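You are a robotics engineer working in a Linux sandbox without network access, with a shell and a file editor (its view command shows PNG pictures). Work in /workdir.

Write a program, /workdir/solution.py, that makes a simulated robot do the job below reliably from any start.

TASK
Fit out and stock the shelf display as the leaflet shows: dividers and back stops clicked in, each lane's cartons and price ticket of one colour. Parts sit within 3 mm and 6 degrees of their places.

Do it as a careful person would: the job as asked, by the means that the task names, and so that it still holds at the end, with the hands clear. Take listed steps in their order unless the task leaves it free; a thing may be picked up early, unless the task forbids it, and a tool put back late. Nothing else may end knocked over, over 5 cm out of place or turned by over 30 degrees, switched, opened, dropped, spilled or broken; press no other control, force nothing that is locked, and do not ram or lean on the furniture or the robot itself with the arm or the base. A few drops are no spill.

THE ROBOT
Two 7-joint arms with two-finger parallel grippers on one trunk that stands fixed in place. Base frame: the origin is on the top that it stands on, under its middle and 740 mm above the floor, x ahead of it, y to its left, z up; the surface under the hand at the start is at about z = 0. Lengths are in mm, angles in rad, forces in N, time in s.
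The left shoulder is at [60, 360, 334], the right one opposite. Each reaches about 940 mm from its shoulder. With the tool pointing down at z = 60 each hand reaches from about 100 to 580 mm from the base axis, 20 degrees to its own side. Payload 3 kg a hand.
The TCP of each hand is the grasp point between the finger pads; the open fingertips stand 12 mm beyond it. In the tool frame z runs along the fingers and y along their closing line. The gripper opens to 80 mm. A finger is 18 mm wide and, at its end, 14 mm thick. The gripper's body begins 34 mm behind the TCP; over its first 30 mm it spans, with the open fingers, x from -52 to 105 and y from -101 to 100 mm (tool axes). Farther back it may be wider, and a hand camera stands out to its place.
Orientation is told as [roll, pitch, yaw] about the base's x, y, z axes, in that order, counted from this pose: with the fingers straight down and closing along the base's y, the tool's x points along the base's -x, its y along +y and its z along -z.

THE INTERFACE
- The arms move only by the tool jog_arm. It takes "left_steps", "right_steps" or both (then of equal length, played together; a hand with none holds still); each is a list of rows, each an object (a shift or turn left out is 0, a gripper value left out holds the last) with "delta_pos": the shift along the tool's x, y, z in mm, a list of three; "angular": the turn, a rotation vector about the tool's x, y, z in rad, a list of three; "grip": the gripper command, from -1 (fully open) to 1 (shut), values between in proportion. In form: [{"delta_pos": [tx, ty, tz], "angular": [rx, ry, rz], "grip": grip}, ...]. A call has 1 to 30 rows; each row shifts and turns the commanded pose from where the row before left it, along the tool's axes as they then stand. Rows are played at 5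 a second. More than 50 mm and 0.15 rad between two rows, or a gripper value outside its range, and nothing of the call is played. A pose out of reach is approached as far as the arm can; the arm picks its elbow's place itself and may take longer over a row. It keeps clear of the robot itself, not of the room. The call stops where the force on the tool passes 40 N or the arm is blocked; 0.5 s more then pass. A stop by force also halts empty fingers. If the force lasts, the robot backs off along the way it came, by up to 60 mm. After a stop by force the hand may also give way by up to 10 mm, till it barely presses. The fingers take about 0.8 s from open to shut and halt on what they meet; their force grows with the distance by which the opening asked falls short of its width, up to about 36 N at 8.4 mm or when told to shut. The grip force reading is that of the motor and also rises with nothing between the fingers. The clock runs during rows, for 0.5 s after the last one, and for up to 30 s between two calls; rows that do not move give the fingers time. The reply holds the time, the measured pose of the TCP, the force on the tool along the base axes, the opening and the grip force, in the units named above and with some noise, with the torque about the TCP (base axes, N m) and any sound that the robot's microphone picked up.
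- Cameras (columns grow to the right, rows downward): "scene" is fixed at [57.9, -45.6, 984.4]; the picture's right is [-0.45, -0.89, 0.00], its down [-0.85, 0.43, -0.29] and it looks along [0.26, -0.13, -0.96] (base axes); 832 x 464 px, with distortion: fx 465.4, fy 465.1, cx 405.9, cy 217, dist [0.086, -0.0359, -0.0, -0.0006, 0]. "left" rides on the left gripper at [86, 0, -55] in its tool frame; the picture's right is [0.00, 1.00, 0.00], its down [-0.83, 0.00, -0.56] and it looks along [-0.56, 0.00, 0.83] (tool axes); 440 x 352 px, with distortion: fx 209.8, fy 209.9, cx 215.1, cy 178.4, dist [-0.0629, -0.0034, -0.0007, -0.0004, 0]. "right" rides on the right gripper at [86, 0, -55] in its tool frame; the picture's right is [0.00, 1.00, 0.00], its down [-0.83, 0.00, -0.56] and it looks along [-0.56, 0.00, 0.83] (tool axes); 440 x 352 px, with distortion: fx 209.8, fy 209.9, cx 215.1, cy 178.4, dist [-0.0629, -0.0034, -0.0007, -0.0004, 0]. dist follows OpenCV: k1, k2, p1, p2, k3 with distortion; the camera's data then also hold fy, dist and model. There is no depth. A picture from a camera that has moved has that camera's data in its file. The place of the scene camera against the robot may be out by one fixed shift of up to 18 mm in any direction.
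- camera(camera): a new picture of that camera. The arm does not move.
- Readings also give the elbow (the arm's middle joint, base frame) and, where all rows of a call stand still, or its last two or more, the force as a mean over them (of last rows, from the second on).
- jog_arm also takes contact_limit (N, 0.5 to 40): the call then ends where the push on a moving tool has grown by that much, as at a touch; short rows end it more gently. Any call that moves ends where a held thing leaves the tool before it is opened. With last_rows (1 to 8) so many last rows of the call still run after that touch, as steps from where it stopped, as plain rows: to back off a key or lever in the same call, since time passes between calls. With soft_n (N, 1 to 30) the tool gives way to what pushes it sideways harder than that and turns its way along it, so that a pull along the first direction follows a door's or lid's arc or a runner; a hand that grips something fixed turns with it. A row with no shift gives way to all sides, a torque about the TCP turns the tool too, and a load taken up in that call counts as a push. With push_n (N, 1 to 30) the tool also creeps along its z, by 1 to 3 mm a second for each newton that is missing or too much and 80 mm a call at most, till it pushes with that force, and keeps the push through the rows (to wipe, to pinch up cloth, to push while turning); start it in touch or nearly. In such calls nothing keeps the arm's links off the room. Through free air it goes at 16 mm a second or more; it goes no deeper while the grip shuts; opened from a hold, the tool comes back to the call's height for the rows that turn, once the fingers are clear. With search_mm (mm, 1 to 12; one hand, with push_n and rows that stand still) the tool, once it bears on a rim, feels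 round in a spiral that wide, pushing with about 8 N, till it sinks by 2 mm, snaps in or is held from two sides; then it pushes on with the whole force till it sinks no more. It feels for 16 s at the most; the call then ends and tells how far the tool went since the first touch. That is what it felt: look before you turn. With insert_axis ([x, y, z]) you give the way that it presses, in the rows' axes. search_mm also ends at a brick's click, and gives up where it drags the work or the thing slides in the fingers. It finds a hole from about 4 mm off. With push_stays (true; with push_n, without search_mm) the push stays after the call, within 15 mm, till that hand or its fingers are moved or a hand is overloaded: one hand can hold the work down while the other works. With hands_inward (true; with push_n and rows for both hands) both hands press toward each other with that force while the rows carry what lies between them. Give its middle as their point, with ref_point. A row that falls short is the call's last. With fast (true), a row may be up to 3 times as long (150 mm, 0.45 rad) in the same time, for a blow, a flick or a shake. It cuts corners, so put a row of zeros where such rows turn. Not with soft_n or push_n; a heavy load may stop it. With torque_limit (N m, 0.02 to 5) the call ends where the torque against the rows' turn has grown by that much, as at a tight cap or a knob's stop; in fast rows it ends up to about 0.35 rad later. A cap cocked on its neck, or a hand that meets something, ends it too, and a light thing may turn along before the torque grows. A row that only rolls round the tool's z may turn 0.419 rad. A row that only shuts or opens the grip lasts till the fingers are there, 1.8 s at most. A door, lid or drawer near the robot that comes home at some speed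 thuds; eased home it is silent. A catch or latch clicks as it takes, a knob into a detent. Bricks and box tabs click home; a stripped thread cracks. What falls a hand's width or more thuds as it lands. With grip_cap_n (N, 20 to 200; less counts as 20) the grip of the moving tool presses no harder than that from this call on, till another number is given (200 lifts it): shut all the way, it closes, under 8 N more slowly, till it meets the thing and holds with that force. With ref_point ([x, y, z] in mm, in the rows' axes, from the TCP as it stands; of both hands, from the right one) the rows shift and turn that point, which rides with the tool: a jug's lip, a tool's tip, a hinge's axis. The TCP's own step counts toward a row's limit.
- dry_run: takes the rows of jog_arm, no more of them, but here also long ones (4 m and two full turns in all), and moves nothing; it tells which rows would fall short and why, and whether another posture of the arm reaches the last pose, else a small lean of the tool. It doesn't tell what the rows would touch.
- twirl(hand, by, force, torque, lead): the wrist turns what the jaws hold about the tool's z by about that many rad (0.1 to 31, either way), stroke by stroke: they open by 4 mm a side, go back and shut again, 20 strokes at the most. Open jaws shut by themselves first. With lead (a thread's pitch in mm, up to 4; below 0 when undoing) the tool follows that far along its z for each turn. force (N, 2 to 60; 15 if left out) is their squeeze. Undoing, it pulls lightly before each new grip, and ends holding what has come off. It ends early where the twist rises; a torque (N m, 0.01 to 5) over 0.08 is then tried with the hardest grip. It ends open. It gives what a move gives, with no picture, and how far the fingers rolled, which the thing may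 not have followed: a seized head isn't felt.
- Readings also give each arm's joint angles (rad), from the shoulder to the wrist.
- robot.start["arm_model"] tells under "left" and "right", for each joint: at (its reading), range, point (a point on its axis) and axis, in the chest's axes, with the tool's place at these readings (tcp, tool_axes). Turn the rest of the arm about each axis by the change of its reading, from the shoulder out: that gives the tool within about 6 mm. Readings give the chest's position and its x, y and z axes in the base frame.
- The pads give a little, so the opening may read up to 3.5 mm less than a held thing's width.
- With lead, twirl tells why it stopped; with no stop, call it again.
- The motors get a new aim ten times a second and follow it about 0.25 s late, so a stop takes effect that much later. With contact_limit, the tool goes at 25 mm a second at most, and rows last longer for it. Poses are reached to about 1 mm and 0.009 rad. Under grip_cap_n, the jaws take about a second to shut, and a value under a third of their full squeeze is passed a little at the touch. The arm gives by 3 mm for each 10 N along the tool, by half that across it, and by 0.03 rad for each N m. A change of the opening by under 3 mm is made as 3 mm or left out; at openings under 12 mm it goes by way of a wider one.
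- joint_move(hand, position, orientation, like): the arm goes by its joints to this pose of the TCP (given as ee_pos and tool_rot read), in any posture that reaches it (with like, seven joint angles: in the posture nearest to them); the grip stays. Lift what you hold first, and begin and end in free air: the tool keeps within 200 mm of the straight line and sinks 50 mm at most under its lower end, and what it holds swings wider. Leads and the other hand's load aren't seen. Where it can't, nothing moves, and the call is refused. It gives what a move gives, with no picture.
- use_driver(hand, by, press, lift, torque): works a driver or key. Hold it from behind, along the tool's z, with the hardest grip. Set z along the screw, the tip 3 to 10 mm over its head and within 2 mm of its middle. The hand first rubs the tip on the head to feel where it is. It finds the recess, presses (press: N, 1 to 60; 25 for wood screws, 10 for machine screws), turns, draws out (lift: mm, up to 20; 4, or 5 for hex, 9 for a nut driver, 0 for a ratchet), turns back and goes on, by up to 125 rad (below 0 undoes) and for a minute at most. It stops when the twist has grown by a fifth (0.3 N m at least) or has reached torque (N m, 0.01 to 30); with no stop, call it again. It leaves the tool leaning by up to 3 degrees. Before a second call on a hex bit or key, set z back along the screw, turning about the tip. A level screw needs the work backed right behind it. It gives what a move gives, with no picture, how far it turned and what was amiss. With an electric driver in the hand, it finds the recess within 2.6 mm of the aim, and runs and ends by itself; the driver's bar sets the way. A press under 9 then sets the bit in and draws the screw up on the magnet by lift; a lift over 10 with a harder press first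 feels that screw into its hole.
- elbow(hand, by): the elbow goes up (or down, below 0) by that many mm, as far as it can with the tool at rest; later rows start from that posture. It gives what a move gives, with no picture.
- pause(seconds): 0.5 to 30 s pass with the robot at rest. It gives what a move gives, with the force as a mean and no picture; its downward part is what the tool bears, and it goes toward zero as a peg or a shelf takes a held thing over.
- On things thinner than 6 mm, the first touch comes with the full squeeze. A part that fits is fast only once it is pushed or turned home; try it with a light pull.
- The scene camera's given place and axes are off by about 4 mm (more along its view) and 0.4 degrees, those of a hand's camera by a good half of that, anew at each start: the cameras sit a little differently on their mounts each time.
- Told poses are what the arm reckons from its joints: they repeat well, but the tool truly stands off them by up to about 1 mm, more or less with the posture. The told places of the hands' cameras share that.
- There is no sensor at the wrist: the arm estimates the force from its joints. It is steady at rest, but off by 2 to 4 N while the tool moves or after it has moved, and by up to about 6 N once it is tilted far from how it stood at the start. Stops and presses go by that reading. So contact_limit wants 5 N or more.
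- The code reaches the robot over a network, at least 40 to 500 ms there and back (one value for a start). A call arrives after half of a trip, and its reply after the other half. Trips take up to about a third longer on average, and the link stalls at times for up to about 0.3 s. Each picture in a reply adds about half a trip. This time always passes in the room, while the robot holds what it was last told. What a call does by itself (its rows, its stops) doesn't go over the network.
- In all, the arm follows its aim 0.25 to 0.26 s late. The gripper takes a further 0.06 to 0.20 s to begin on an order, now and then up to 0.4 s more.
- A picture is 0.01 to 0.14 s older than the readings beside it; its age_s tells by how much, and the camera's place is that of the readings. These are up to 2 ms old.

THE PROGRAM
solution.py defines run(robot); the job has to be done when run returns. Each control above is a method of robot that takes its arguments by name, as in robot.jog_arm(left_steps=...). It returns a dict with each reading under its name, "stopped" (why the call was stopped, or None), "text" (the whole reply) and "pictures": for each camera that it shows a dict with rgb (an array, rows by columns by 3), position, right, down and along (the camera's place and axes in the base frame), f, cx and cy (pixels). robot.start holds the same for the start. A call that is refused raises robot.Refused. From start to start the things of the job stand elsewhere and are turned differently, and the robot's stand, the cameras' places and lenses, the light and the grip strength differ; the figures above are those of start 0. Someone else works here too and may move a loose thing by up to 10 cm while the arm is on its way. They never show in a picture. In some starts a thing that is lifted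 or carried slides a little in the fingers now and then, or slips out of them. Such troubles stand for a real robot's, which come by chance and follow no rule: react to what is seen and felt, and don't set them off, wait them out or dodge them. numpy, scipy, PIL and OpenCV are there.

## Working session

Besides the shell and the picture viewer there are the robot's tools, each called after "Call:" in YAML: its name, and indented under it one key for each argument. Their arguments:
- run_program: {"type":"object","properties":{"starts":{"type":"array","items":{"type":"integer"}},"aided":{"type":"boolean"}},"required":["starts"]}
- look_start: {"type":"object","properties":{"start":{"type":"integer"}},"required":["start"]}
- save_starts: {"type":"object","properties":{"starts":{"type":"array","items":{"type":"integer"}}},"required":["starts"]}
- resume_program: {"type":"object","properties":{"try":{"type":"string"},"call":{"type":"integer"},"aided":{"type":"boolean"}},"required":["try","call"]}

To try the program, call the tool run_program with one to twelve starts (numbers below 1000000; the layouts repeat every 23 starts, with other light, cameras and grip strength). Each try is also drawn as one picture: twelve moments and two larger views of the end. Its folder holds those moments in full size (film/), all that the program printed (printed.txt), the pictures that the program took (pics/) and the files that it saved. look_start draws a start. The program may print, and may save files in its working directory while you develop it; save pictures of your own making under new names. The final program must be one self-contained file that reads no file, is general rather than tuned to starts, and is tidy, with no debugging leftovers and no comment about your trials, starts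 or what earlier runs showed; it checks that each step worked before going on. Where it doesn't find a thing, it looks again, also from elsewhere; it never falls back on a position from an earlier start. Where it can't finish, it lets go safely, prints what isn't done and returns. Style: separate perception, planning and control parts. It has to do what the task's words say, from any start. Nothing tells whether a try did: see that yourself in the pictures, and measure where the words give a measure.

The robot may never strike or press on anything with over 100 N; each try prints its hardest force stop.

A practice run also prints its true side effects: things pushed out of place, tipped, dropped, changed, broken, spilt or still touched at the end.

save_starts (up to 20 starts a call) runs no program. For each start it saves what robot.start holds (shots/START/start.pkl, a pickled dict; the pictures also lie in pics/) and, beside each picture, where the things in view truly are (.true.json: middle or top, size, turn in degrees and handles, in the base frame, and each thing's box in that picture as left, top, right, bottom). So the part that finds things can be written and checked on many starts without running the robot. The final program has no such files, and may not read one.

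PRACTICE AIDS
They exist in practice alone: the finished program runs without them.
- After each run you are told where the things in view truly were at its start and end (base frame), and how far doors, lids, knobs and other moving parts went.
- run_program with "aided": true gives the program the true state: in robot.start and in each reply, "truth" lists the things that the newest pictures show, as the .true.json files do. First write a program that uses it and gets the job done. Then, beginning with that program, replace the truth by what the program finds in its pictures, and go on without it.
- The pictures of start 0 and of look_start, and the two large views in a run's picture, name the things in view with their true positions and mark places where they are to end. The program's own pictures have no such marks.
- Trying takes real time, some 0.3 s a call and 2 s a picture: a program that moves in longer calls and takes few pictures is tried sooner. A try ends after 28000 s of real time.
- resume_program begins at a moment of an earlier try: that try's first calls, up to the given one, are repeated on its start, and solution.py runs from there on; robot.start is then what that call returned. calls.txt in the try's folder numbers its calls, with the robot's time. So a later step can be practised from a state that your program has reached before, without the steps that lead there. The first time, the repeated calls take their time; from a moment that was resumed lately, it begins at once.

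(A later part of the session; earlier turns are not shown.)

View /tmp/v.png

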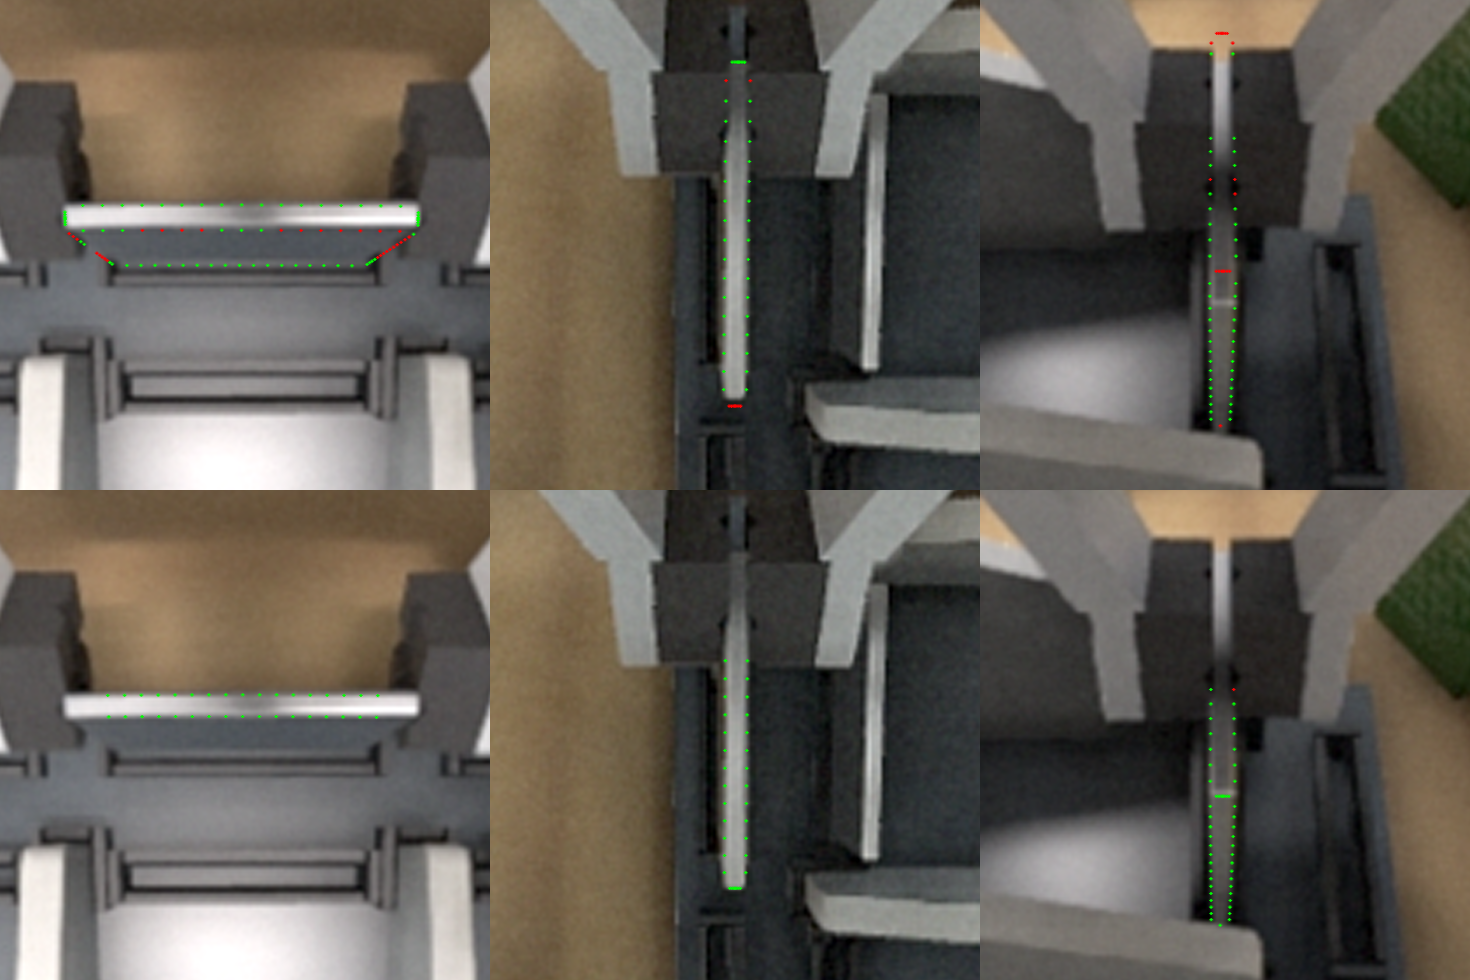

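```bash
cd /workdir && cat > /tmp/e.py <<'E'
exec(open('dev/sub.py').read())
sub('e_zwatch.py','''        slid = [one for one in slid if one.seen >= ENOUGH_EDGES and one.match > still.match + lead
                and part''','''        slid = [one for one in slid if one.match > still.match + lead
                and one.seen >= max(ENOUGH_EDGES, still.seen * still.match / one.match)
                and part''')
E
python3 /tmp/e.py; dev/sb.sh 32 15 40 | cut -c1-150; dev/tx.sh 32 15 795 925 | grep -vE "rack|tray|UPDATE|locate| base " | cut -c1-180 | head -50
```

```text
105 ! divider did not go home
709 ! right hand was stopped on its way down
709 ! green ticket slipped out of the fingers
728 = green ticket [280 -404 7 -89 0] T [-0 0 0] -1 0/0
744 ! green ticket slipped out of the fingers
763 = green ticket [283 -422 11 89 3] T [-0 -0 2] 0 0/3
827 ! right arm is too cramped to get down with the orange ticket x2
873 ! right arm finds no free way x2
876 ! right arm was stopped (right hand): the held thing left the tool
876 ! orange ticket slipped out of the fingers
910 SEARCH ['orange ticket']
921 = green carton [364 -408 9 -90 0] unseated T [1 3 -2] 0 0/0
921 = orange ticket [355 -590 1 58 90] T [-0 -0 0] 0 90/90
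921 CARRY orange ticket [355 -590 1 58 90] HO
984 = green carton [364 -403 9 -88 0] T [1 -1 -2] -2 0/0
1097 ! header is not seen to stand as it was put
 795 1515.9 CARRY orange ticket [140.2 -696.5 8 -93.5 0.] -> [279.9 -339.8 7 90.2 0.] seat cost 9.3
 take right c1.1 w48 o62.0 tip[0 0 16.] lean8 n2 h140 q[-1.1 -0.4 -0.2 2.8 -0.3 0.7 -1.]
 leave right c7.2 w48 o50.4 tip[0 0 16.] lean8 n3 h140 q[0.3 -0.4 0 2.9 2.6 -0.3 0.8]
 811 1550.7 shut 47.6 18.3 [0.2 -0.9 -1.2] 
 816 1561.8 PRINT refused 816 joint_move it found no way there; nothing moved [0.3 -0.4 0 2.9 2.6 -0.2 0.8]
 819 1564.7 held [1 0.2 1.8 -0.1 -0.2 -0.1] [0.5, 0.56, 0.39, 0.34] | true [0.8 0.7 -1.6] dyaw -0 tilt 20/20
 821 1570.0 held [-0.3 0.1 0.6 0 -0.8 -0.1] [0.67, 0.73, 0.67, 0.47] | true [0.4 1.3 -0.4] dyaw -0 tilt 9/8
 827 1579.2 SETBACK the right arm is too cramped to get down with the orange ticket
 829 1586.0 RELEAVE [188.1 -699.5 8 -93.5 0.] right c0.7 w48 o62.0 tip[0 1 18.] lean9 n2 h140 q[-0.9 -0.3 -0.3 2.8 -0.3 0.8 -0.8]
 829 1586.0 PRINT refused 829 joint_move it found no way there; nothing moved [-0 -0.4 -0.1 2.9 1.6 0.1 0.4]
 834 1594.0 held [-0.2 -0 0.3 0 -0.2 -0.] [0.68, 0.65, 0.36, 0.31] | true [-0.3 -0.9 -0.1] dyaw -1 tilt 1/0
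 836 1600.8 held [-0 -0 -0 0 0.3 0.] [0.61, 0.65, 0.38, 0.37] | true [0.1 -1.3 0.2] dyaw -1 tilt 1/0
 839 1603.4 ins [0.4 0 9.3] [0.5 -0.7 -0.6] 
 840 1605.4 ins [0.2 -0.3 0.1] [-0.4 -1.3 0.1] row 7 (right hand): touch 
 844 1608.6 review orange ticket [188.1 -699.5] [-0.1 -0.4 0 0 0 -0.2] m0.54 n72 t1.0 v1 | true [0.3 -1.7 0.] dyaw -0 tilt 0/0
 846 1613.8 CARRY orange ticket [188.1 -699.5 8 -93.5 0.] -> [279.3 -339.4 7 90.1 0.] seat cost 29.0
 take right c0.8 w48 o62.0 tip[0 0 16.] lean8 n2 h140 q[-1.2 -0.3 0.1 2.8 -0.1 0.7 -1.]
 leave right c27.1 w48 o50.4 tip[0 0 16.] lean8 n3 h140 q[0.3 -0.4 0 2.9 2.6 -0.2 0.8]
 855 1635.6 shut 47.6 17.6 [-1.4 -1.7 0.] 
 860 1646.7 PRINT refused 860 joint_move it found no way there; nothing moved [0.3 -0.4 0 2.9 2.6 -0.2 0.8]
 863 1649.7 held [0.2 0.2 0.2 -0 -0.1 0.] [0.6, 0.6, 0.38, 0.12] | true [0.6 0.2 0.6] dyaw -0 tilt 20/20
 865 1654.9 held [-0.1 0.1 0 -0 -0.4 0.] [0.71, 0.69, 0.43, 0.48] | true [1.3 0.5 0.] dyaw -0 tilt 8/8
 871 1663.6 SETBACK the right arm is too cramped to get down with the orange ticket
 873 1665.8 RELEAVE [188.1 -699.5 8 -93.5 0.] right c0.8 w48 o62.0 tip[0 -0 16.] lean8 n2 h140 q[-0.7 -0.3 -0.5 2.8 -0.4 0.8 -0.8]
 873 1665.8 SETBACK the right arm finds no free way
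 873 1665.8 RELEAVE [188.1 -699.5 8 -93.5 0.] right c0.8 w48 o62.0 tip[0 -0 16.] lean8 n2 h140 q[-0.7 -0.3 -0.5 2.8 -0.4 0.8 -0.8]
 873 1665.8 SETBACK the right arm finds no free way
 873 1665.8 RELEAVE [188.1 -699.5 8 -93.5 0.] right c0.8 w48 o62.0 tip[0 -0 16.] lean8 n2 h140 q[-0.7 -0.3 -0.5 2.8 -0.4 0.8 -0.8]
 876 1675.0 SETBACK the right arm was stopped (right hand): the held thing left the tool; the commanded pose is now the measured one
 876 1675.0 SETBACK the orange ticket slipped out of the fingers
 876 1675.0 LOOK AGAIN [359 -615 156.] ['orange ticket']
 886 1690.5 review back stop* [401.5 -404.6] [0 -0.2 0 0 0 0.8] m0.45 n230 t0.8 v3 
 886 1690.5 review green ticket* [279.5 -404.4] [-0.2 -0.1 0 0 0 -0.4] m0.43 n114 t0.4 v3 | true [0.4 -0.3 0.] dyaw -0 tilt 0/0
 910 1733.2 review back stop* [401.7 -404.8] [-0.2 -0.5 0 0 0 0.4] m0.44 n938 t0.8 v11 
 910 1733.2 SEARCH ['orange ticket']
 921 1780.0 review back stop* [401.4 -404.2] [-0.8 -0.1 0 0 0 0.8] m0.43 n93 t0.8 v3 
 921 1780.0 review green carton* [364.9 -404.3] [3.9 -1 2.1 -0.5 0.1 -0.3] m0.72 n119 t1.0 v3 | true [1.7 3.3 -2.1] dyaw 0 tilt 0/0
 921 1780.0 review green carton* [327.9 -404.4] [0.4 0.8 0 0 0 0.2] m0.49 n90 t1.0 v3 | true [0.2 0.8 0.] dyaw 1 tilt 0/0
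 921 1780.0 review green ticket* [279.4 -404.5] [0.6 0.9 -2.4 3.6 -1.1 -1.5] m0.68 n50 t0.5 v3 | true [0.5 -0.8 2.5] dyaw 0 tilt 0/4
 921 1780.0 CHANGED green carton [364 -408.2 9.1 -90.2 0.5] unseated | true [1.7 3.3 -2.1] dyaw 0 tilt 0/0
 921 1780.0 CHANGED orange ticket [355.8 -590 1.5 58.9 90.] | true [-0.7 -0.3 0.5] dyaw 0 tilt 90/90
 921 1780.0 CARRY orange ticket [355.8 -590 1.5 58.9 90.] -> [279.3 -338.5 7 -89.9 0.] seat HANDOVER cost 11.0
 take right c0.8 w48 o62.0 tip[0 -1 6.] lean0 n2 h140 q[-0.7 -0.2 0 2.8 0 0.6 -0.1]
 leave left c3.4 w48 o50.4 tip[0 0 22.] lean4 n2 h140 q[0.6 1 1.1 1.3 -1 1.3 -1.4]
```

```bash
cd /workdir && cat > /tmp/e.py <<'E'
exec(open('dev/sub.py').read())
sub('g_tasks.py','''    """The next carry toward filling the seats: for the first seat that can be served, with the handiest part.

    What has fallen onto the base is taken off it first."""
    for part in place.riders(BASE):
        if not is_upright(part.pose) and (carry := carry_away(place, part)):
            return carry
    for seat in seats:
        best = None
        for part in place.candidates(seat):
            best = route(place, part, seat, best.cost if best else np.inf) or best
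        if best:
            return best
''','''    """The next carry toward filling the seats; what has fallen onto the base is taken off it first.

    The hardest of the tickets goes first, as it can then still be regrasped in the slot of another."""
    for part in place.riders(BASE):
        if not is_upright(part.pose) and (carry := carry_away(place, part)):
            return carry
    carries = filter(None, (handiest_carry(place, seat) for seat in seats))
    if carry := max(carries, key=lambda one: one.cost, default=None) if seats[0].kind is TICKET else next(carries, None):
        return carry
''','''def way_to_leave(place, hold):''','''def handiest_carry(place, seat):
    best = None
    for part in place.candidates(seat):
        best = route(place, part, seat, best.cost if best else np.inf) or best
    return best


def way_to_leave(place, hold):''')
E
python3 /tmp/e.py; ls runs | awk -F_start '$1>=26{a[$1]=a[$1]" "$2} END{for(k in a)print k,a[k]}' | sort; (python3 dev/feas.py 0 > /tmp/f0.txt & python3 dev/feas.py 1 > /tmp/f1.txt; wait); cat /tmp/f0.txt /tmp/f1.txt | cut -c1-150 | sort -n | head -40
```

```text
026  18
027  18
028  0 1 10 13 14 16 2 3 4 5
029  4
030  4
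031  10 12 14 15 16 19 2 20 21 5 7 8
032  12 14 15 16 19 20 21 5 7 8
033  19
034  12
035  21
036  7
Still running in the background as job /tmp/bash_jobs.1000/a15d2685e5b7 (pid 20224).
```

```bash
cd /workdir && cat /tmp/f0.txt /tmp/f1.txt | cut -c1-130 | head -40; dev/build.sh
```

```text
0 65s N21 b3rl<30/<15 f5r<30/<30 [c4r*_<30/<30]
2 80s N22 b3lr/ f5l<15/<15 f6rF*<15/<15 c7rF*<15/<15 [c3l*<30/<30] [t7l<4/<4] t9r*<30/F*_<30 t7l<8/<8 t7l<14/<14
4 58s N20 f6r<30/*<30
6 73s N21 RESCUE [c8r*<60/<60] t7r<50/*_<50 t8l<4/<4 t6l<14/<14
8 227s N23 DRAG0 base 85>1 [54. 29.] 4 b4rl<30/<30 f6r<30/F*<30 [f5r*<45/<45] c6rF<45/F<45 [c5l<30/<30] [t5r<58/<58] t8rF*<8/F*<8 
10 85s N20 DRAG0 base 19>1 [9. 6.] 2 b3lr<30/<30 f6r<30/<30 c6r<15/<15 t5r<40/*<40
12 21s N22 b3lr/ RESCUE [c8r*<60/<60] [t4l*<14/<14] t5l<30/<30
14 20s N21 DRAG0 base 60>0 [ 30. -28.] 0 [t4l_/]
16 20s N21 DRAG0 base 84>13 [ 44. -16.] 20 b3lr<15/ f6l<30/*<30 [c3r<45/<45] f6l<15/<15 t5l<30/<30
18 42s N20 f6r*<30/<30 c6r<8/<8 STUCKDRAG tray [-11.  10.] t7l_<4/<4
20 104s N21 [clear c2r/] DRAG0 base 148>22 [ 52. -42.] 6 d9rF*<15/F*<15 [c1r/] c5l<15/<15 t9rF*<14/F*<14 t6r<14/<14
22 18s N21 [b4l/] [clear c1l/] DRAG3 tray 85>32 [41.  0.] 0 t5l<14/<14
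1 71s N20 b6rlF*_<15/ f5r<30/<30 [f3r<45/<45] [t4r<50/<50] t8rF*<14/<14 FAIL ticket[np.float64(-66.0), np.float64(66.0)]
3 39s N19 DRAG0 base 24>0 [-17. -10.] 0 f5l<15/<15 c9rF*_<15/*<15 [t4l<30/<30] t6l<30/<30 FAIL ticket[np.float64(-66.0), np.float6
5 66s N20 DRAG0 base 31>0 [20. 18.] 1 b5rlF<15/ f6r*<30/<30
7 220s N21 b5lr<15/*<45 [b4r<30/<30] b1rl<15/ f6l<8/<8 f5r<30/<30 DRAG3 tray 46>15 [ 23. -14.] 1 t7r<50/*<50 t8l<8/<8 t7r<40/<40
9 167s N21 DRAG0 base 137>5 [67. 17.] 2 b2rl/ f7r<30/*<30 [t5r_<30/<30] t9rF*<14/F*<14 t9r<8/F*<8 t8r<14/F<14
11 57s N21 [d4r/] DRAG2 tray 39>6 [  7. -26.] 2 c6r*/ t7r<30/F*_<30 t8l<8/<8 t7r<40/<40
13 134s N19 d6r<15/F*<15 b5rl*<15/ [t4r<40/<40] t7rF*<14/<14 FAIL ticket[np.float64(-66.0), np.float64(66.0)]
15 138s N20 [clear c1r/] DRAG0 base 136>3 [69.  0.] 0 f6r<30/*<30 t9rF*<14/F<14 t9r<8/F*<8 t9r<22/F*<22
17 62s N20 DRAG0 base 137>5 [67. 31.] 5 c6r<15/<15
19 116s N23 [b2l/] b1rl/ f6l<8/<8 RESCUE [c8r<60/<60] [t7l<4/<4] t8r*<30/F*_<30 t8l<4/<4 t6l<14/<14
21 71s N21 [d3r<15/<15] f5l<8/<8 f5r<30/<30 t6r<50/*<50 t6r<50/<50
built
```

```bash
cd /workdir && cat > /tmp/e.py <<'E'
exec(open('dev/sub.py').read())
sub('g_tasks.py','''    """The next carry toward filling the seats; what has fallen onto the base is taken off it first.

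    The hardest of the tickets goes first, as it can then still be regrasped in the slot of another."""
''','''    """The next carry toward filling the seats: for the first seat that can be served, with the handiest part.

    What has fallen onto the base is taken off it first."""
''','''    carries = filter(None, (handiest_carry(place, seat) for seat in seats))
    if carry := max(carries, key=lambda one: one.cost, default=None) if seats[0].kind is TICKET else next(carries, None):
        return carry
''','''    for seat in seats:
        best = None
        for part in place.candidates(seat):
            best = route(place, part, seat, best.cost if best else np.inf) or best
        if best:
            return best
''','''def handiest_carry(place, seat):
    best = None
    for part in place.candidates(seat):
        best = route(place, part, seat, best.cost if best else np.inf) or best
    return best


def way_to_leave(place, hold):''','''def way_to_leave(place, hold):''')
E
python3 /tmp/e.py; cat > /tmp/a.py <<'E'
exec(open('/workdir/dev/load.py').read())
for n,k,a,r in log((32,15)):
    if 813<=n<=828: print(n,k[:5],np.round(r['right_ee_pos'],1),np.round(r['right_joint angles'],2),np.round(r['right_force']),(r['stopped'] or '')[:100],[(k,v) for k,v in r.items() if 'reach' in k])
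E
python3 /tmp/a.py | cut -c1-330; cat src/f_motion.py | sed -n 1,110p
```

```text
813 jog_a [ 142.4 -695.1   58.8] [-0.92  0.15 -0.4   2.84 -0.34  0.22 -0.94] [-1. -0. -3.]  []
814 jog_a [ 142.5 -696.4  199.8] [-0.92 -0.39 -0.4   2.82 -0.4   0.77 -0.92] [-1. -2. -3.]  []
815 joint [ 365.  -622.3  239. ] [-0.5  -0.41 -0.27  2.85  0.59  0.43 -0.32] [-2. -3. -1.]  []
816 joint [ 430.6 -499.5  244.5] [-0.09 -0.43 -0.12  2.87  1.59  0.1   0.26] [-1. -3. -1.]  []
817 joint [ 403.7 -422.2  224.1] [ 0.1  -0.44 -0.03  2.89  2.08 -0.07  0.57] [ 0. -2. -1.]  []
818 joint [ 338.  -334.5  199. ] [ 0.39 -0.45 -0.01  2.91  2.53 -0.26  0.94] [-0. -2. -1.]  []
820 jog_a [ 301.1 -336.7  124.7] [ 0.36 -0.19  0.02  2.93  2.52 -0.16  0.99] [ 0.  0. -0.]  []
822 jog_a [ 301.  -336.7  124.7] [ 0.32 -0.19  0.08  2.94  2.52 -0.14  1.01] [-1. -0. -0.]  []
823 jog_a [ 296.3 -337.2  115.2] [ 0.27 -0.15  0.13  2.94  2.51 -0.13  1.02] [-1.  0. -1.]  []
824 jog_a [ 292.7 -338.1  102.8] [ 0.19 -0.1   0.2   2.93  2.51 -0.11  1.02] [-1. -1. -0.]  []
825 jog_a [ 286.1 -337.9   93.6] [-0.01 -0.06  0.41  2.92  2.53 -0.09  1.  ] [-0. -1. -2.]  []
826 jog_a [ 281.8 -338.7   82.2] [-0.85 -0.05  1.32  2.96  2.34 -0.04  1.27] [ 0. -1. -1.]  []
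827 jog_a [ 278.1 -338.9   74.2] [-1.01 -0.15  1.6   3.03  2.08  0.07  1.67] [-0. -0. -0.]  [('right hand out of reach, approached as far as the arm can', "row 3 (row 3: the arm would meet the robot's body; short by 4.0 mm and 0.017 rad)")]
828 jog_a [ 278.3 -339.4   88.2] [-0.88 -0.01  1.12  2.86  2.88 -0.13  0.5 ] [-1. -1. -1.]  [('right hand out of reach, approached as far as the arm can', 'row 4 (row 4: joint 5 at its end (1 is at the shoulder); short by 6.0 mm and 0.0 rad)')]


# =============================================================================
# PLANNING: postures and ways through free space
# =============================================================================

PARKED = np.array([0.0, -0.9, 0.0, 2.0, 0.0, 1.2, 0.0])
JOINT_SWEEP = np.array([800.0, 800, 550, 600, 280, 280, 130])
WALL_PLAY = np.array([0, 0, 40, 40, 40, 12, 12, 0])  # for each link; the robot may put its elbow elsewhere than asked
SELF_PAIRS = ((0, 5), (0, 6), (0, 7), (1, 5), (1, 6), (1, 7), (2, 5), (2, 6), (2, 7), (3, 7))


class Space:
    """The room as one arm meets it, with the other arm at rest and, maybe, a load in the hand."""

    def __init__(self, hand, obstacles, other_joints, load=None):
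        self.hand, self.load = hand, load
        self.obstacles = obstacles + TRUNK
        self.radius, self.link = SPHERES[:, 3], SPHERE_LINK
        if load is not None:
            self.radius = np.concatenate([self.radius, load[:, 3]])
            self.link = np.concatenate([self.link, [HAND_LINK] * len(load)])
        is_wall = np.append(obstacles.half[:, 2] > TALLEST, np.zeros(len(TRUNK)))
        self.keep_off = (self.radius[:, None] + np.outer(WALL_PLAY[self.link], is_wall)).astype(np.float32)
        self.other = sphere_places(other_hand(hand), other_joints)
        self.pairs = np.nonzero(sum(np.outer(self.link == a, self.link == b) for a, b in SELF_PAIRS))

    def clearance(self, joints, near_work=False):
        """Least distance for each posture. Near the work, the room of the hand itself is judged elsewhere."""
        places = sphere_places(self.hand, np.atleast_2d(joints), self.load)
        spared = (self.link == HAND_LINK) & near_work
        outer = (self.link >= 2) & ~spared
        room = (self.obstacles.distance(places[:, outer]) - self.keep_off[outer]).min((1, 2))
        i, j = self.pairs
        own = np.linalg.norm(places[:, i] - places[:, j], axis=-1) - self.radius[i] - self.radius[j]
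        own[:, (self.link[i] == 0) & spared[j]] = np.inf
        square = (places ** 2).sum(-1)[..., None] - 2 * places @ self.other.T + (self.other ** 2).sum(-1)
        other = np.sqrt(np.maximum(square, 0)) - self.radius[:, None] - SPHERES[:, 3]
        other[:, np.outer(spared, np.isin(SPHERE_LINK, (0, HAND_LINK)))] = np.inf
        return np.minimum(room, np.minimum(own.min(-1), other.min((1, 2)) - 12.0))

    def line_is_free(self, a, b, margins):
        """Whether the straight way between two postures keeps the wanted room; less is asked near its ends."""
        length = np.linalg.norm((b - a) * JOINT_SWEEP)
        share = np.linspace(0, 1, int(length / 22) + 2)
        wanted = np.minimum(margins[1], np.minimum(margins[0] + 0.1 * share * length,
                                                   margins[2] + 0.1 * (1 - share) * length))
        for some in (slice(None, None, 6), slice(None)):
            if (self.clearance(a + share[some, None] * (b - a)) < wanted[some] - 0.5).any():
                return False
        return True

    def way(self, start, goal, rng, margin=25.0):
        """Postures that lead from start to goal by free straight lines, or None."""
        ends = np.minimum(self.clearance([start, goal]) - 2.0, margin)

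        def free(a, b):
            at = [ends[0] if q is start else ends[1] if q is goal else margin for q in (a, b)]
            return self.line_is_free(a, b, (at[0], margin, at[1]))

        if free(start, goal):
            return [goal]
        for rise in (60, 130, 220):
            raised = [follow(self.hand, q, shifted(tool_pose(self.hand, q), rise * Z))[0] for q in (start, goal)]
            chain = [start] + raised + [goal]
            if limit_margin(np.array(raised)).min() > 0.03 and all(map(free, chain, chain[1:])):
                return self._shortened(chain, free)[1:]
        chain = self._grow_trees(start, goal, free, rng)
        return chain and self._shortened(chain, free)[1:]

    @staticmethod
    def _shortened(chain, free):
        short, at = [chain[0]], 0
        while at < len(chain) - 1:
            at = next(k for k in range(len(chain) - 1, at, -1) if k == at + 1 or free(chain[at], chain[k]))
            short.append(chain[at])
        return short

    @staticmethod
    def _grow_trees(start, goal, free, rng):
        """Grows a random tree from either end till the two meet."""
        trees = [[(start, None)], [(goal, None)]]

        def nearest(tree, q):
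            return int(np.argmin([np.linalg.norm((node - q) * JOINT_SWEEP) for node, _ in tree]))

        def trail(tree, k):
            return [] if k is None else trail(tree, tree[k][1]) + [tree[k][0]]

        for turn in range(500):
            mine, theirs = trees[turn % 2], trees[1 - turn % 2]
            aim = start + rng.random() * (goal - start) + rng.normal(size=7) * (0.35 + turn / 400)
            aim = np.clip(aim, JOINT_LOW + 0.08, JOINT_HIGH - 0.08)
            k = nearest(mine, aim)
            step = aim - mine[k][0]
            node = mine[k][0] + step * min(1.0, 450 / np.linalg.norm(step * JOINT_SWEEP))
            if not free(mine[k][0], node):
                continue
            mine.append((node, k))
            k = nearest(theirs, node)
            if free(node, theirs[k][0]):
                chain = trail(mine, len(mine) - 1) + trail(theirs, k)[::-1]
                return chain[::-1] if turn % 2 else chain
        return None

    def rated_postures(self, tools, near_work=False, margin=8.0, start=None):
        """Postures at the last tool pose, and their costs, in which the arm has followed all the poses; best first."""
        joints = postures(self.hand, tools[0]) if start is None else start
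        joints = joints[np.abs(joints[:, 2]) < 1.6]
        cost = np.zeros(len(joints))
```

```bash
cd /workdir && cat > /tmp/e.py <<'E'
exec(open('dev/sub.py').read())
sub('g_routes.py','''def bench_stations(place, part, rest, count, away=()):''','''def bench_stations(place, part, rest, count, away=(), cost=0.0):''',
'''    return [Station(place, part, flat_pose(*spot, yaw) @ rest) for spot''','''    return [Station(place, part, flat_pose(*spot, yaw) @ rest, cost) for spot''',
'''    return lying + [station for station in clips + slots if is_vacant(place, part, station.where)
                    and (part''','''    on_edge = [] if kind is HEADER else bench_stations(place, part, np.eye(4), 2, cost=UNSTEADY_COST)
    return lying + [station for station in clips + slots + on_edge if is_vacant(place, part, station.where)
                    and (part''','''MISHAP_COST = 2.0
''','''MISHAP_COST = 2.0
UNSTEADY_COST = 7.0  # of standing a thin part on its edge
''','''best_carry(place, rest, ends, limit - REGRASP_COST - 2, backward=True)) for rest in waiting]''','''best_carry(place, rest, ends, limit - rest.cost - REGRASP_COST - 2, backward=True))
                  for rest in waiting]''')
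E
python3 /tmp/e.py; cat > /tmp/a.py <<'E'
exec(open('/workdir/dev/load.py').read())
def acc(a): return f"{a.hand} c{a.cost:.1f} w{a.grasp.width:.0f} tip{apply(a.grasp.tool,(0,0,12)).round(0)} lean{np.degrees(np.arccos(min(1,-a.tools[-1][2,2]))):.0f}"
W=Run((32,15)).place(846); seats=W.open_seats(STEPS[5]); t=time.time()
x=next_carry(W,seats); print(x.cost,P(x.source.where),P(x.target.where),acc(x.take),acc(x.leave),round(time.time()-t))
E
python3 /tmp/a.py; dev/res.sh 32 15 846 2
```

```text
20.61015524069642 [ 188.1 -699.5    8.   -93.5    0. ] [430. -67.   0.  45.   0.] right c1.4 w48 tip[ 0.  0. 16.] lean8 right c1.3 w48 tip[ 0.  0. 16.] lean8 11
built
```

Call:
resume_program:
  try: "032_start15"
  call: 846
  aided: true

```text
start 15: the program ran to its end; ended at 1784 s after 91 calls; force stops 1, the hardest at 72 N; side effects: none; picture: runs/037_start15/film.png
truly, at the start (base frame, mm): display base middle [305.0, -340.0, 14.0], turned -90.0 degrees; front fence middle [197.0, -549.0, 27.0], turned -93.0 degrees; price ticket middle [145.0, -621.0, 23.0], turned -93.0 degrees; descaler carton middle [542.0, -755.0, 40.0], turned -2.0 degrees; descaler carton middle [447.0, -520.0, 40.0], turned -65.0 degrees; front fence middle [193.0, -624.0, 27.0], turned -93.0 degrees; price ticket middle [141.0, -696.0, 23.0], turned -93.0 degrees; drain cleaner carton middle [349.0, -543.0, 40.0], turned -106.0 degrees; drain cleaner carton middle [374.0, -797.0, 40.0], turned 95.0 degrees; front fence middle [188.0, -699.0, 27.0], turned -93.0 degrees; price ticket middle [149.0, -547.0, 23.0], turned -93.0 degrees; cistern block carton middle [460.0, -619.0, 40.0], turned -117.0 degrees; cistern block carton middle [464.0, -410.0, 40.0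], turned 65.0 degrees; display header middle [322.0, -103.0, 71.0], turned -89.0 degrees; lane divider middle [166.0, -36.0, 33.0], turned -89.0 degrees; lane divider middle [167.0, -82.0, 33.0], turned -89.0 degrees
truly, at the end (base frame, mm): 
CAPPED
real 219 cpu 45 sim 1784 calls 91 setbacks 0 open 0 mem 200
```

```bash
cd /workdir; dev/tx.sh 37 15 0 100 | grep -vE "rack|tray|UPDATE|locate| base " | cut -c1-190 | head -40; cat > /tmp/a.py <<'E'
exec(open('/workdir/dev/load.py').read())
for n,k,a,r in log((37,15)):
    if r['stopped'] and 'as much as was asked' not in r['stopped']: print(n,k,r['stopped'][:300])
E
python3 /tmp/a.py
```

```text
 3 1629.5 CARRY orange ticket [188.1 -699.5 8 -93.5 0.] -> [430 -67 0 45 0.] rest cost 20.6
 take right c1.4 w48 o62.0 tip[0 0 16.] lean8 n2 h140 q[-1.2 -0.4 -0 2.9 0.2 0.6 1.8]
 leave right c1.3 w48 o62.0 tip[0 0 16.] lean8 n3 h140 q[0.1 -0.2 0.5 2.7 0.4 0.7 1.1]
 13 1659.1 shut 47.6 17.8 [-0.8 -1.5 -0.8] 
 21 1671.1 held [-0.3 0.2 -0.2 0.1 -0.1 -0.1] [0.68, 0.7, 0.35, 0.26] 
 23 1676.4 held [-0 0 -0 0.1 -0.1 -0.] [0.66, 0.65, 0.31, 0.27] 
 32 1686.8 ins [0 -0.2 1.9] [-0.6 -0.7 -0.9] 
 33 1688.0 ins [-0 -0.4 -0.1] [-0.2 -0.4 -2.4] row 3 (right hand): touch 
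 37 1692.4 review orange ticket [430 -67.] [-0.4 -0.3 0 0 0 -0.2] m0.66 n83 t0.9 v1 
 39 1696.7 CARRY orange ticket [430 -67 0 45 0.] -> [279.3 -339.4 7 -89.9 0.] seat cost 6.0
 take left c0.7 w48 o62.0 tip[0 0 16.] lean22 n2 h140 q[1.3 0.5 -0.6 1.8 0.3 1.3 -0.1]
 leave left c4.4 w48 o50.4 tip[0 0 16.] lean22 n3 h140 q[0.9 0.8 0.6 1.4 -0.9 1.1 -1.5]
 54 1724.8 shut 47.6 18.1 [1.5 1.4 -2.5] 
 62 1736.7 held [-0.1 0.1 -0.1 -0.1 -0.1 0.] [0.72, 0.72, 0.32, 0.32] 
 64 1742.6 held [0 0 0.1 -0.1 0 0.] [0.68, 0.62, 0.47, 0.45] 
 73 1754.1 ins [-0.3 -0.1 8.5] [0.8 0.2 0.6] 
 74 1756.4 ins [0.3 0.2 -0.] [0.3 -0.8 0.3] row 9 (left hand): touch 
 78 1761.2 review orange ticket* [280.3 -338.5] [0 0.4 0 0 0 -0.1] m0.66 n58 t0.5 v1 
 80 1765.2 LOOK AGAIN [368 -338 0.] []
 91 1783.9 review divider* [367.6 -436.9] [-0.2 0.3 0 0 0 0.] m0.47 n240 t0.0 v3 
 91 1783.9 review back stop* [401.4 -403.7] [0.1 1.4 0 0 0 -0.2] m0.24 n418 t-0.6 v3 
 91 1783.9 review fence* [303.4 -404.3] [-4.4 5.8 1.4 1.2 -0.8 1.2] m0.60 n74 t0.0 v3 
 91 1783.9 review blue carton* [364.1 -272.] [1.2 0.7 0 0 0 -0.4] m0.47 n330 t0.9 v3 
 91 1783.9 review green carton* [364.9 -404.] [1.4 0.5 0 0 0 -0.1] m0.34 n333 t0.9 v3 
 91 1783.9 review green carton* [327.9 -404.2] [-0.1 -0.2 0 0 0 -0.2] m0.20 n335 t0.6 v3 
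 91 1783.9 review green ticket* [279.4 -404.5] [-0 0.3 0 0 0 0.5] m0.11 n181 t-0.8 v3 
 91 1783.9 CHANGED fence [308.8 -399.7 7 -88.5 0.] unseated 
 91 1783.9 CHANGED green ticket [392.5 -396.9 61.5 -90.1 86.2] unseated 
```

```bash
cd /workdir && grep -v -E "s (jog_arm|camera|joint_move|pause)$" runs/037_start15/calls.txt | head; for c in 700 709 710 728 744 763 846; do echo $(sed -n ${c}p runs/032_start15/calls.txt) "|" $(sed -n ${c}p runs/037_start15/calls.txt); done; cat > /tmp/a.py <<'E'
exec(open('/workdir/dev/load.py').read())
print(max((np.linalg.norm(r[h+'_force']),n) for n,k,a,r in log((37,15)) for h in HANDS))
R=Run((37,15)); R0=Run((32,15))
ims=[draw(R.view(c),sc=1.2,text=c) for c in R.calls(60,95)[-5:]]+[draw(R0.view(886),sc=1.2,text='orig 886')]
save(ims,3)
E
python3 /tmp/a.py
```

```text
700 1295.6 s jog_arm | 700 1291.0 s jog_arm
709 1318.9 s jog_arm | 709 1315.0 s jog_arm
710 1319.7 s jog_arm | 710 1315.5 s jog_arm
728 1350.5 s camera | 728 1343.0 s camera
744 1402.9 s jog_arm | 744 1398.9 s jog_arm
763 1433.1 s camera | 763 1430.3 s camera
846 1613.8 s jog_arm | 846 1628.5 s jog_arm
(np.float64(5.134199061197374), 55)
```

View /tmp/v.png

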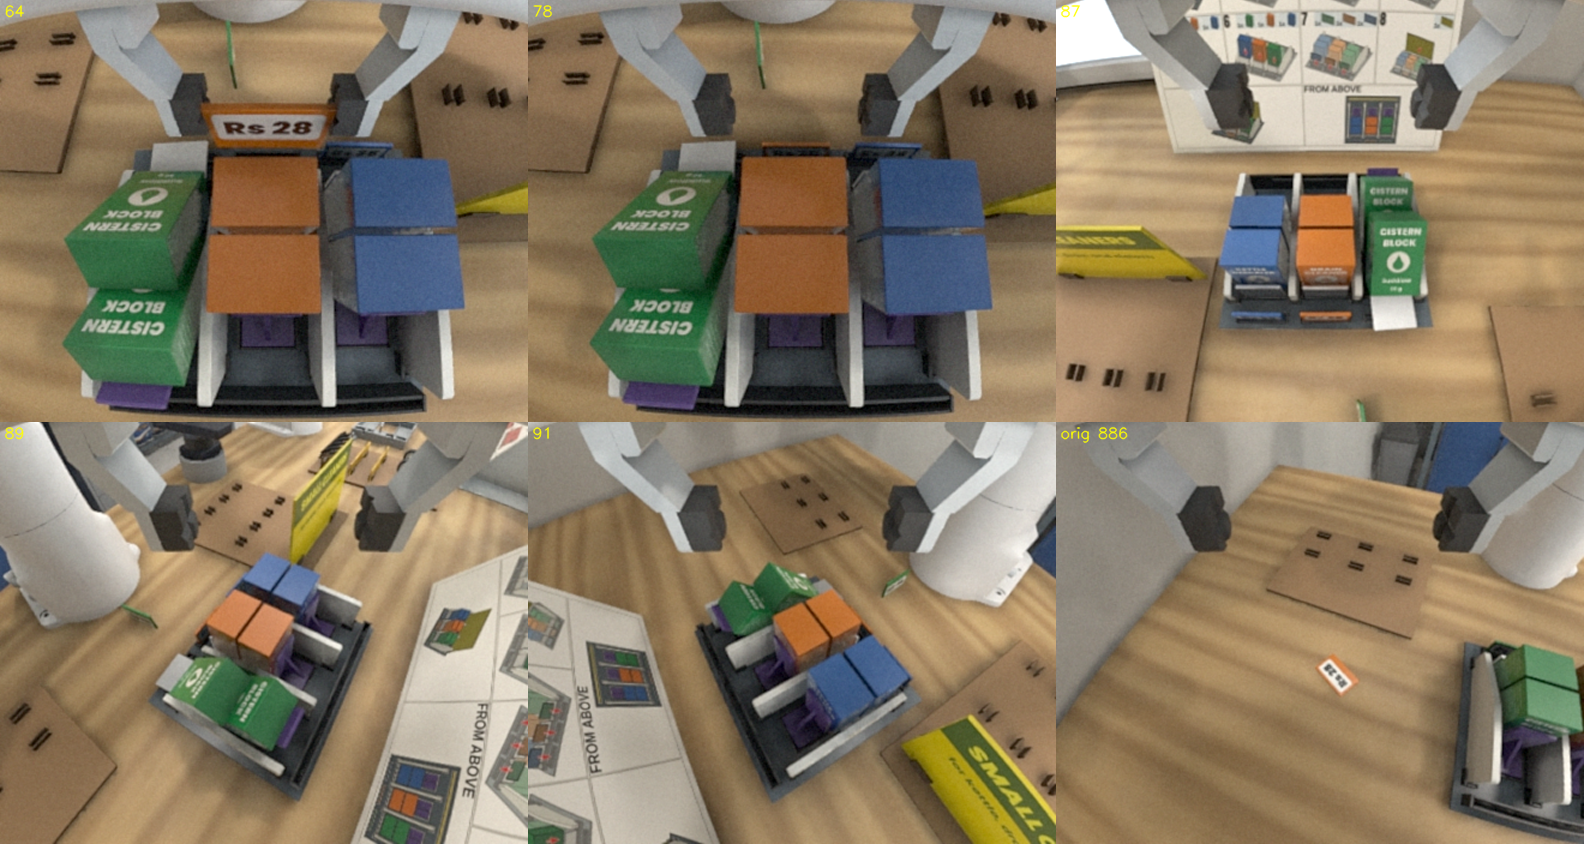

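```bash
cd /workdir && cat > /tmp/e.py <<'E'
exec(open('dev/sub.py').read())
sub('e_zwatch.py','''        doubtful = {part: found for part, found in sightings.items()
                    if found.is_gone() or found.is_below(0.45) and not part.seat and (part.is_loose() or part.colour != "white")}
''','''        doubtful = {part: found for part, found in sightings.items() if found.is_gone() or found.is_below(due_match(part))}
''','''def is_near(spot, point, more=0.0):''','''def due_match(part):
    """How well a part should match to be trusted where it is; white parts and stops show poorly in their sockets."""
    if part.is_loose():
        return 0.45
    return 0.0 if part.colour == "white" or part.kind is STOP else 0.3 if part.seat else 0.45


def is_near(spot, point, more=0.0):''')
E
python3 /tmp/e.py; dev/build.sh; ps aux --sort=-rss | head -3 | cut -c1-150
```

```text
built
USER       PID %CPU %MEM    VSZ   RSS TTY      STAT START   TIME COMMAND
root         1  0.6  0.3  66492 13980 ?        S<Ll 05:30   3:17 /process_api --firecracker-init --addr 0.0.0.0:2024 --max-ws-buffer-size 32768 --bloc
```

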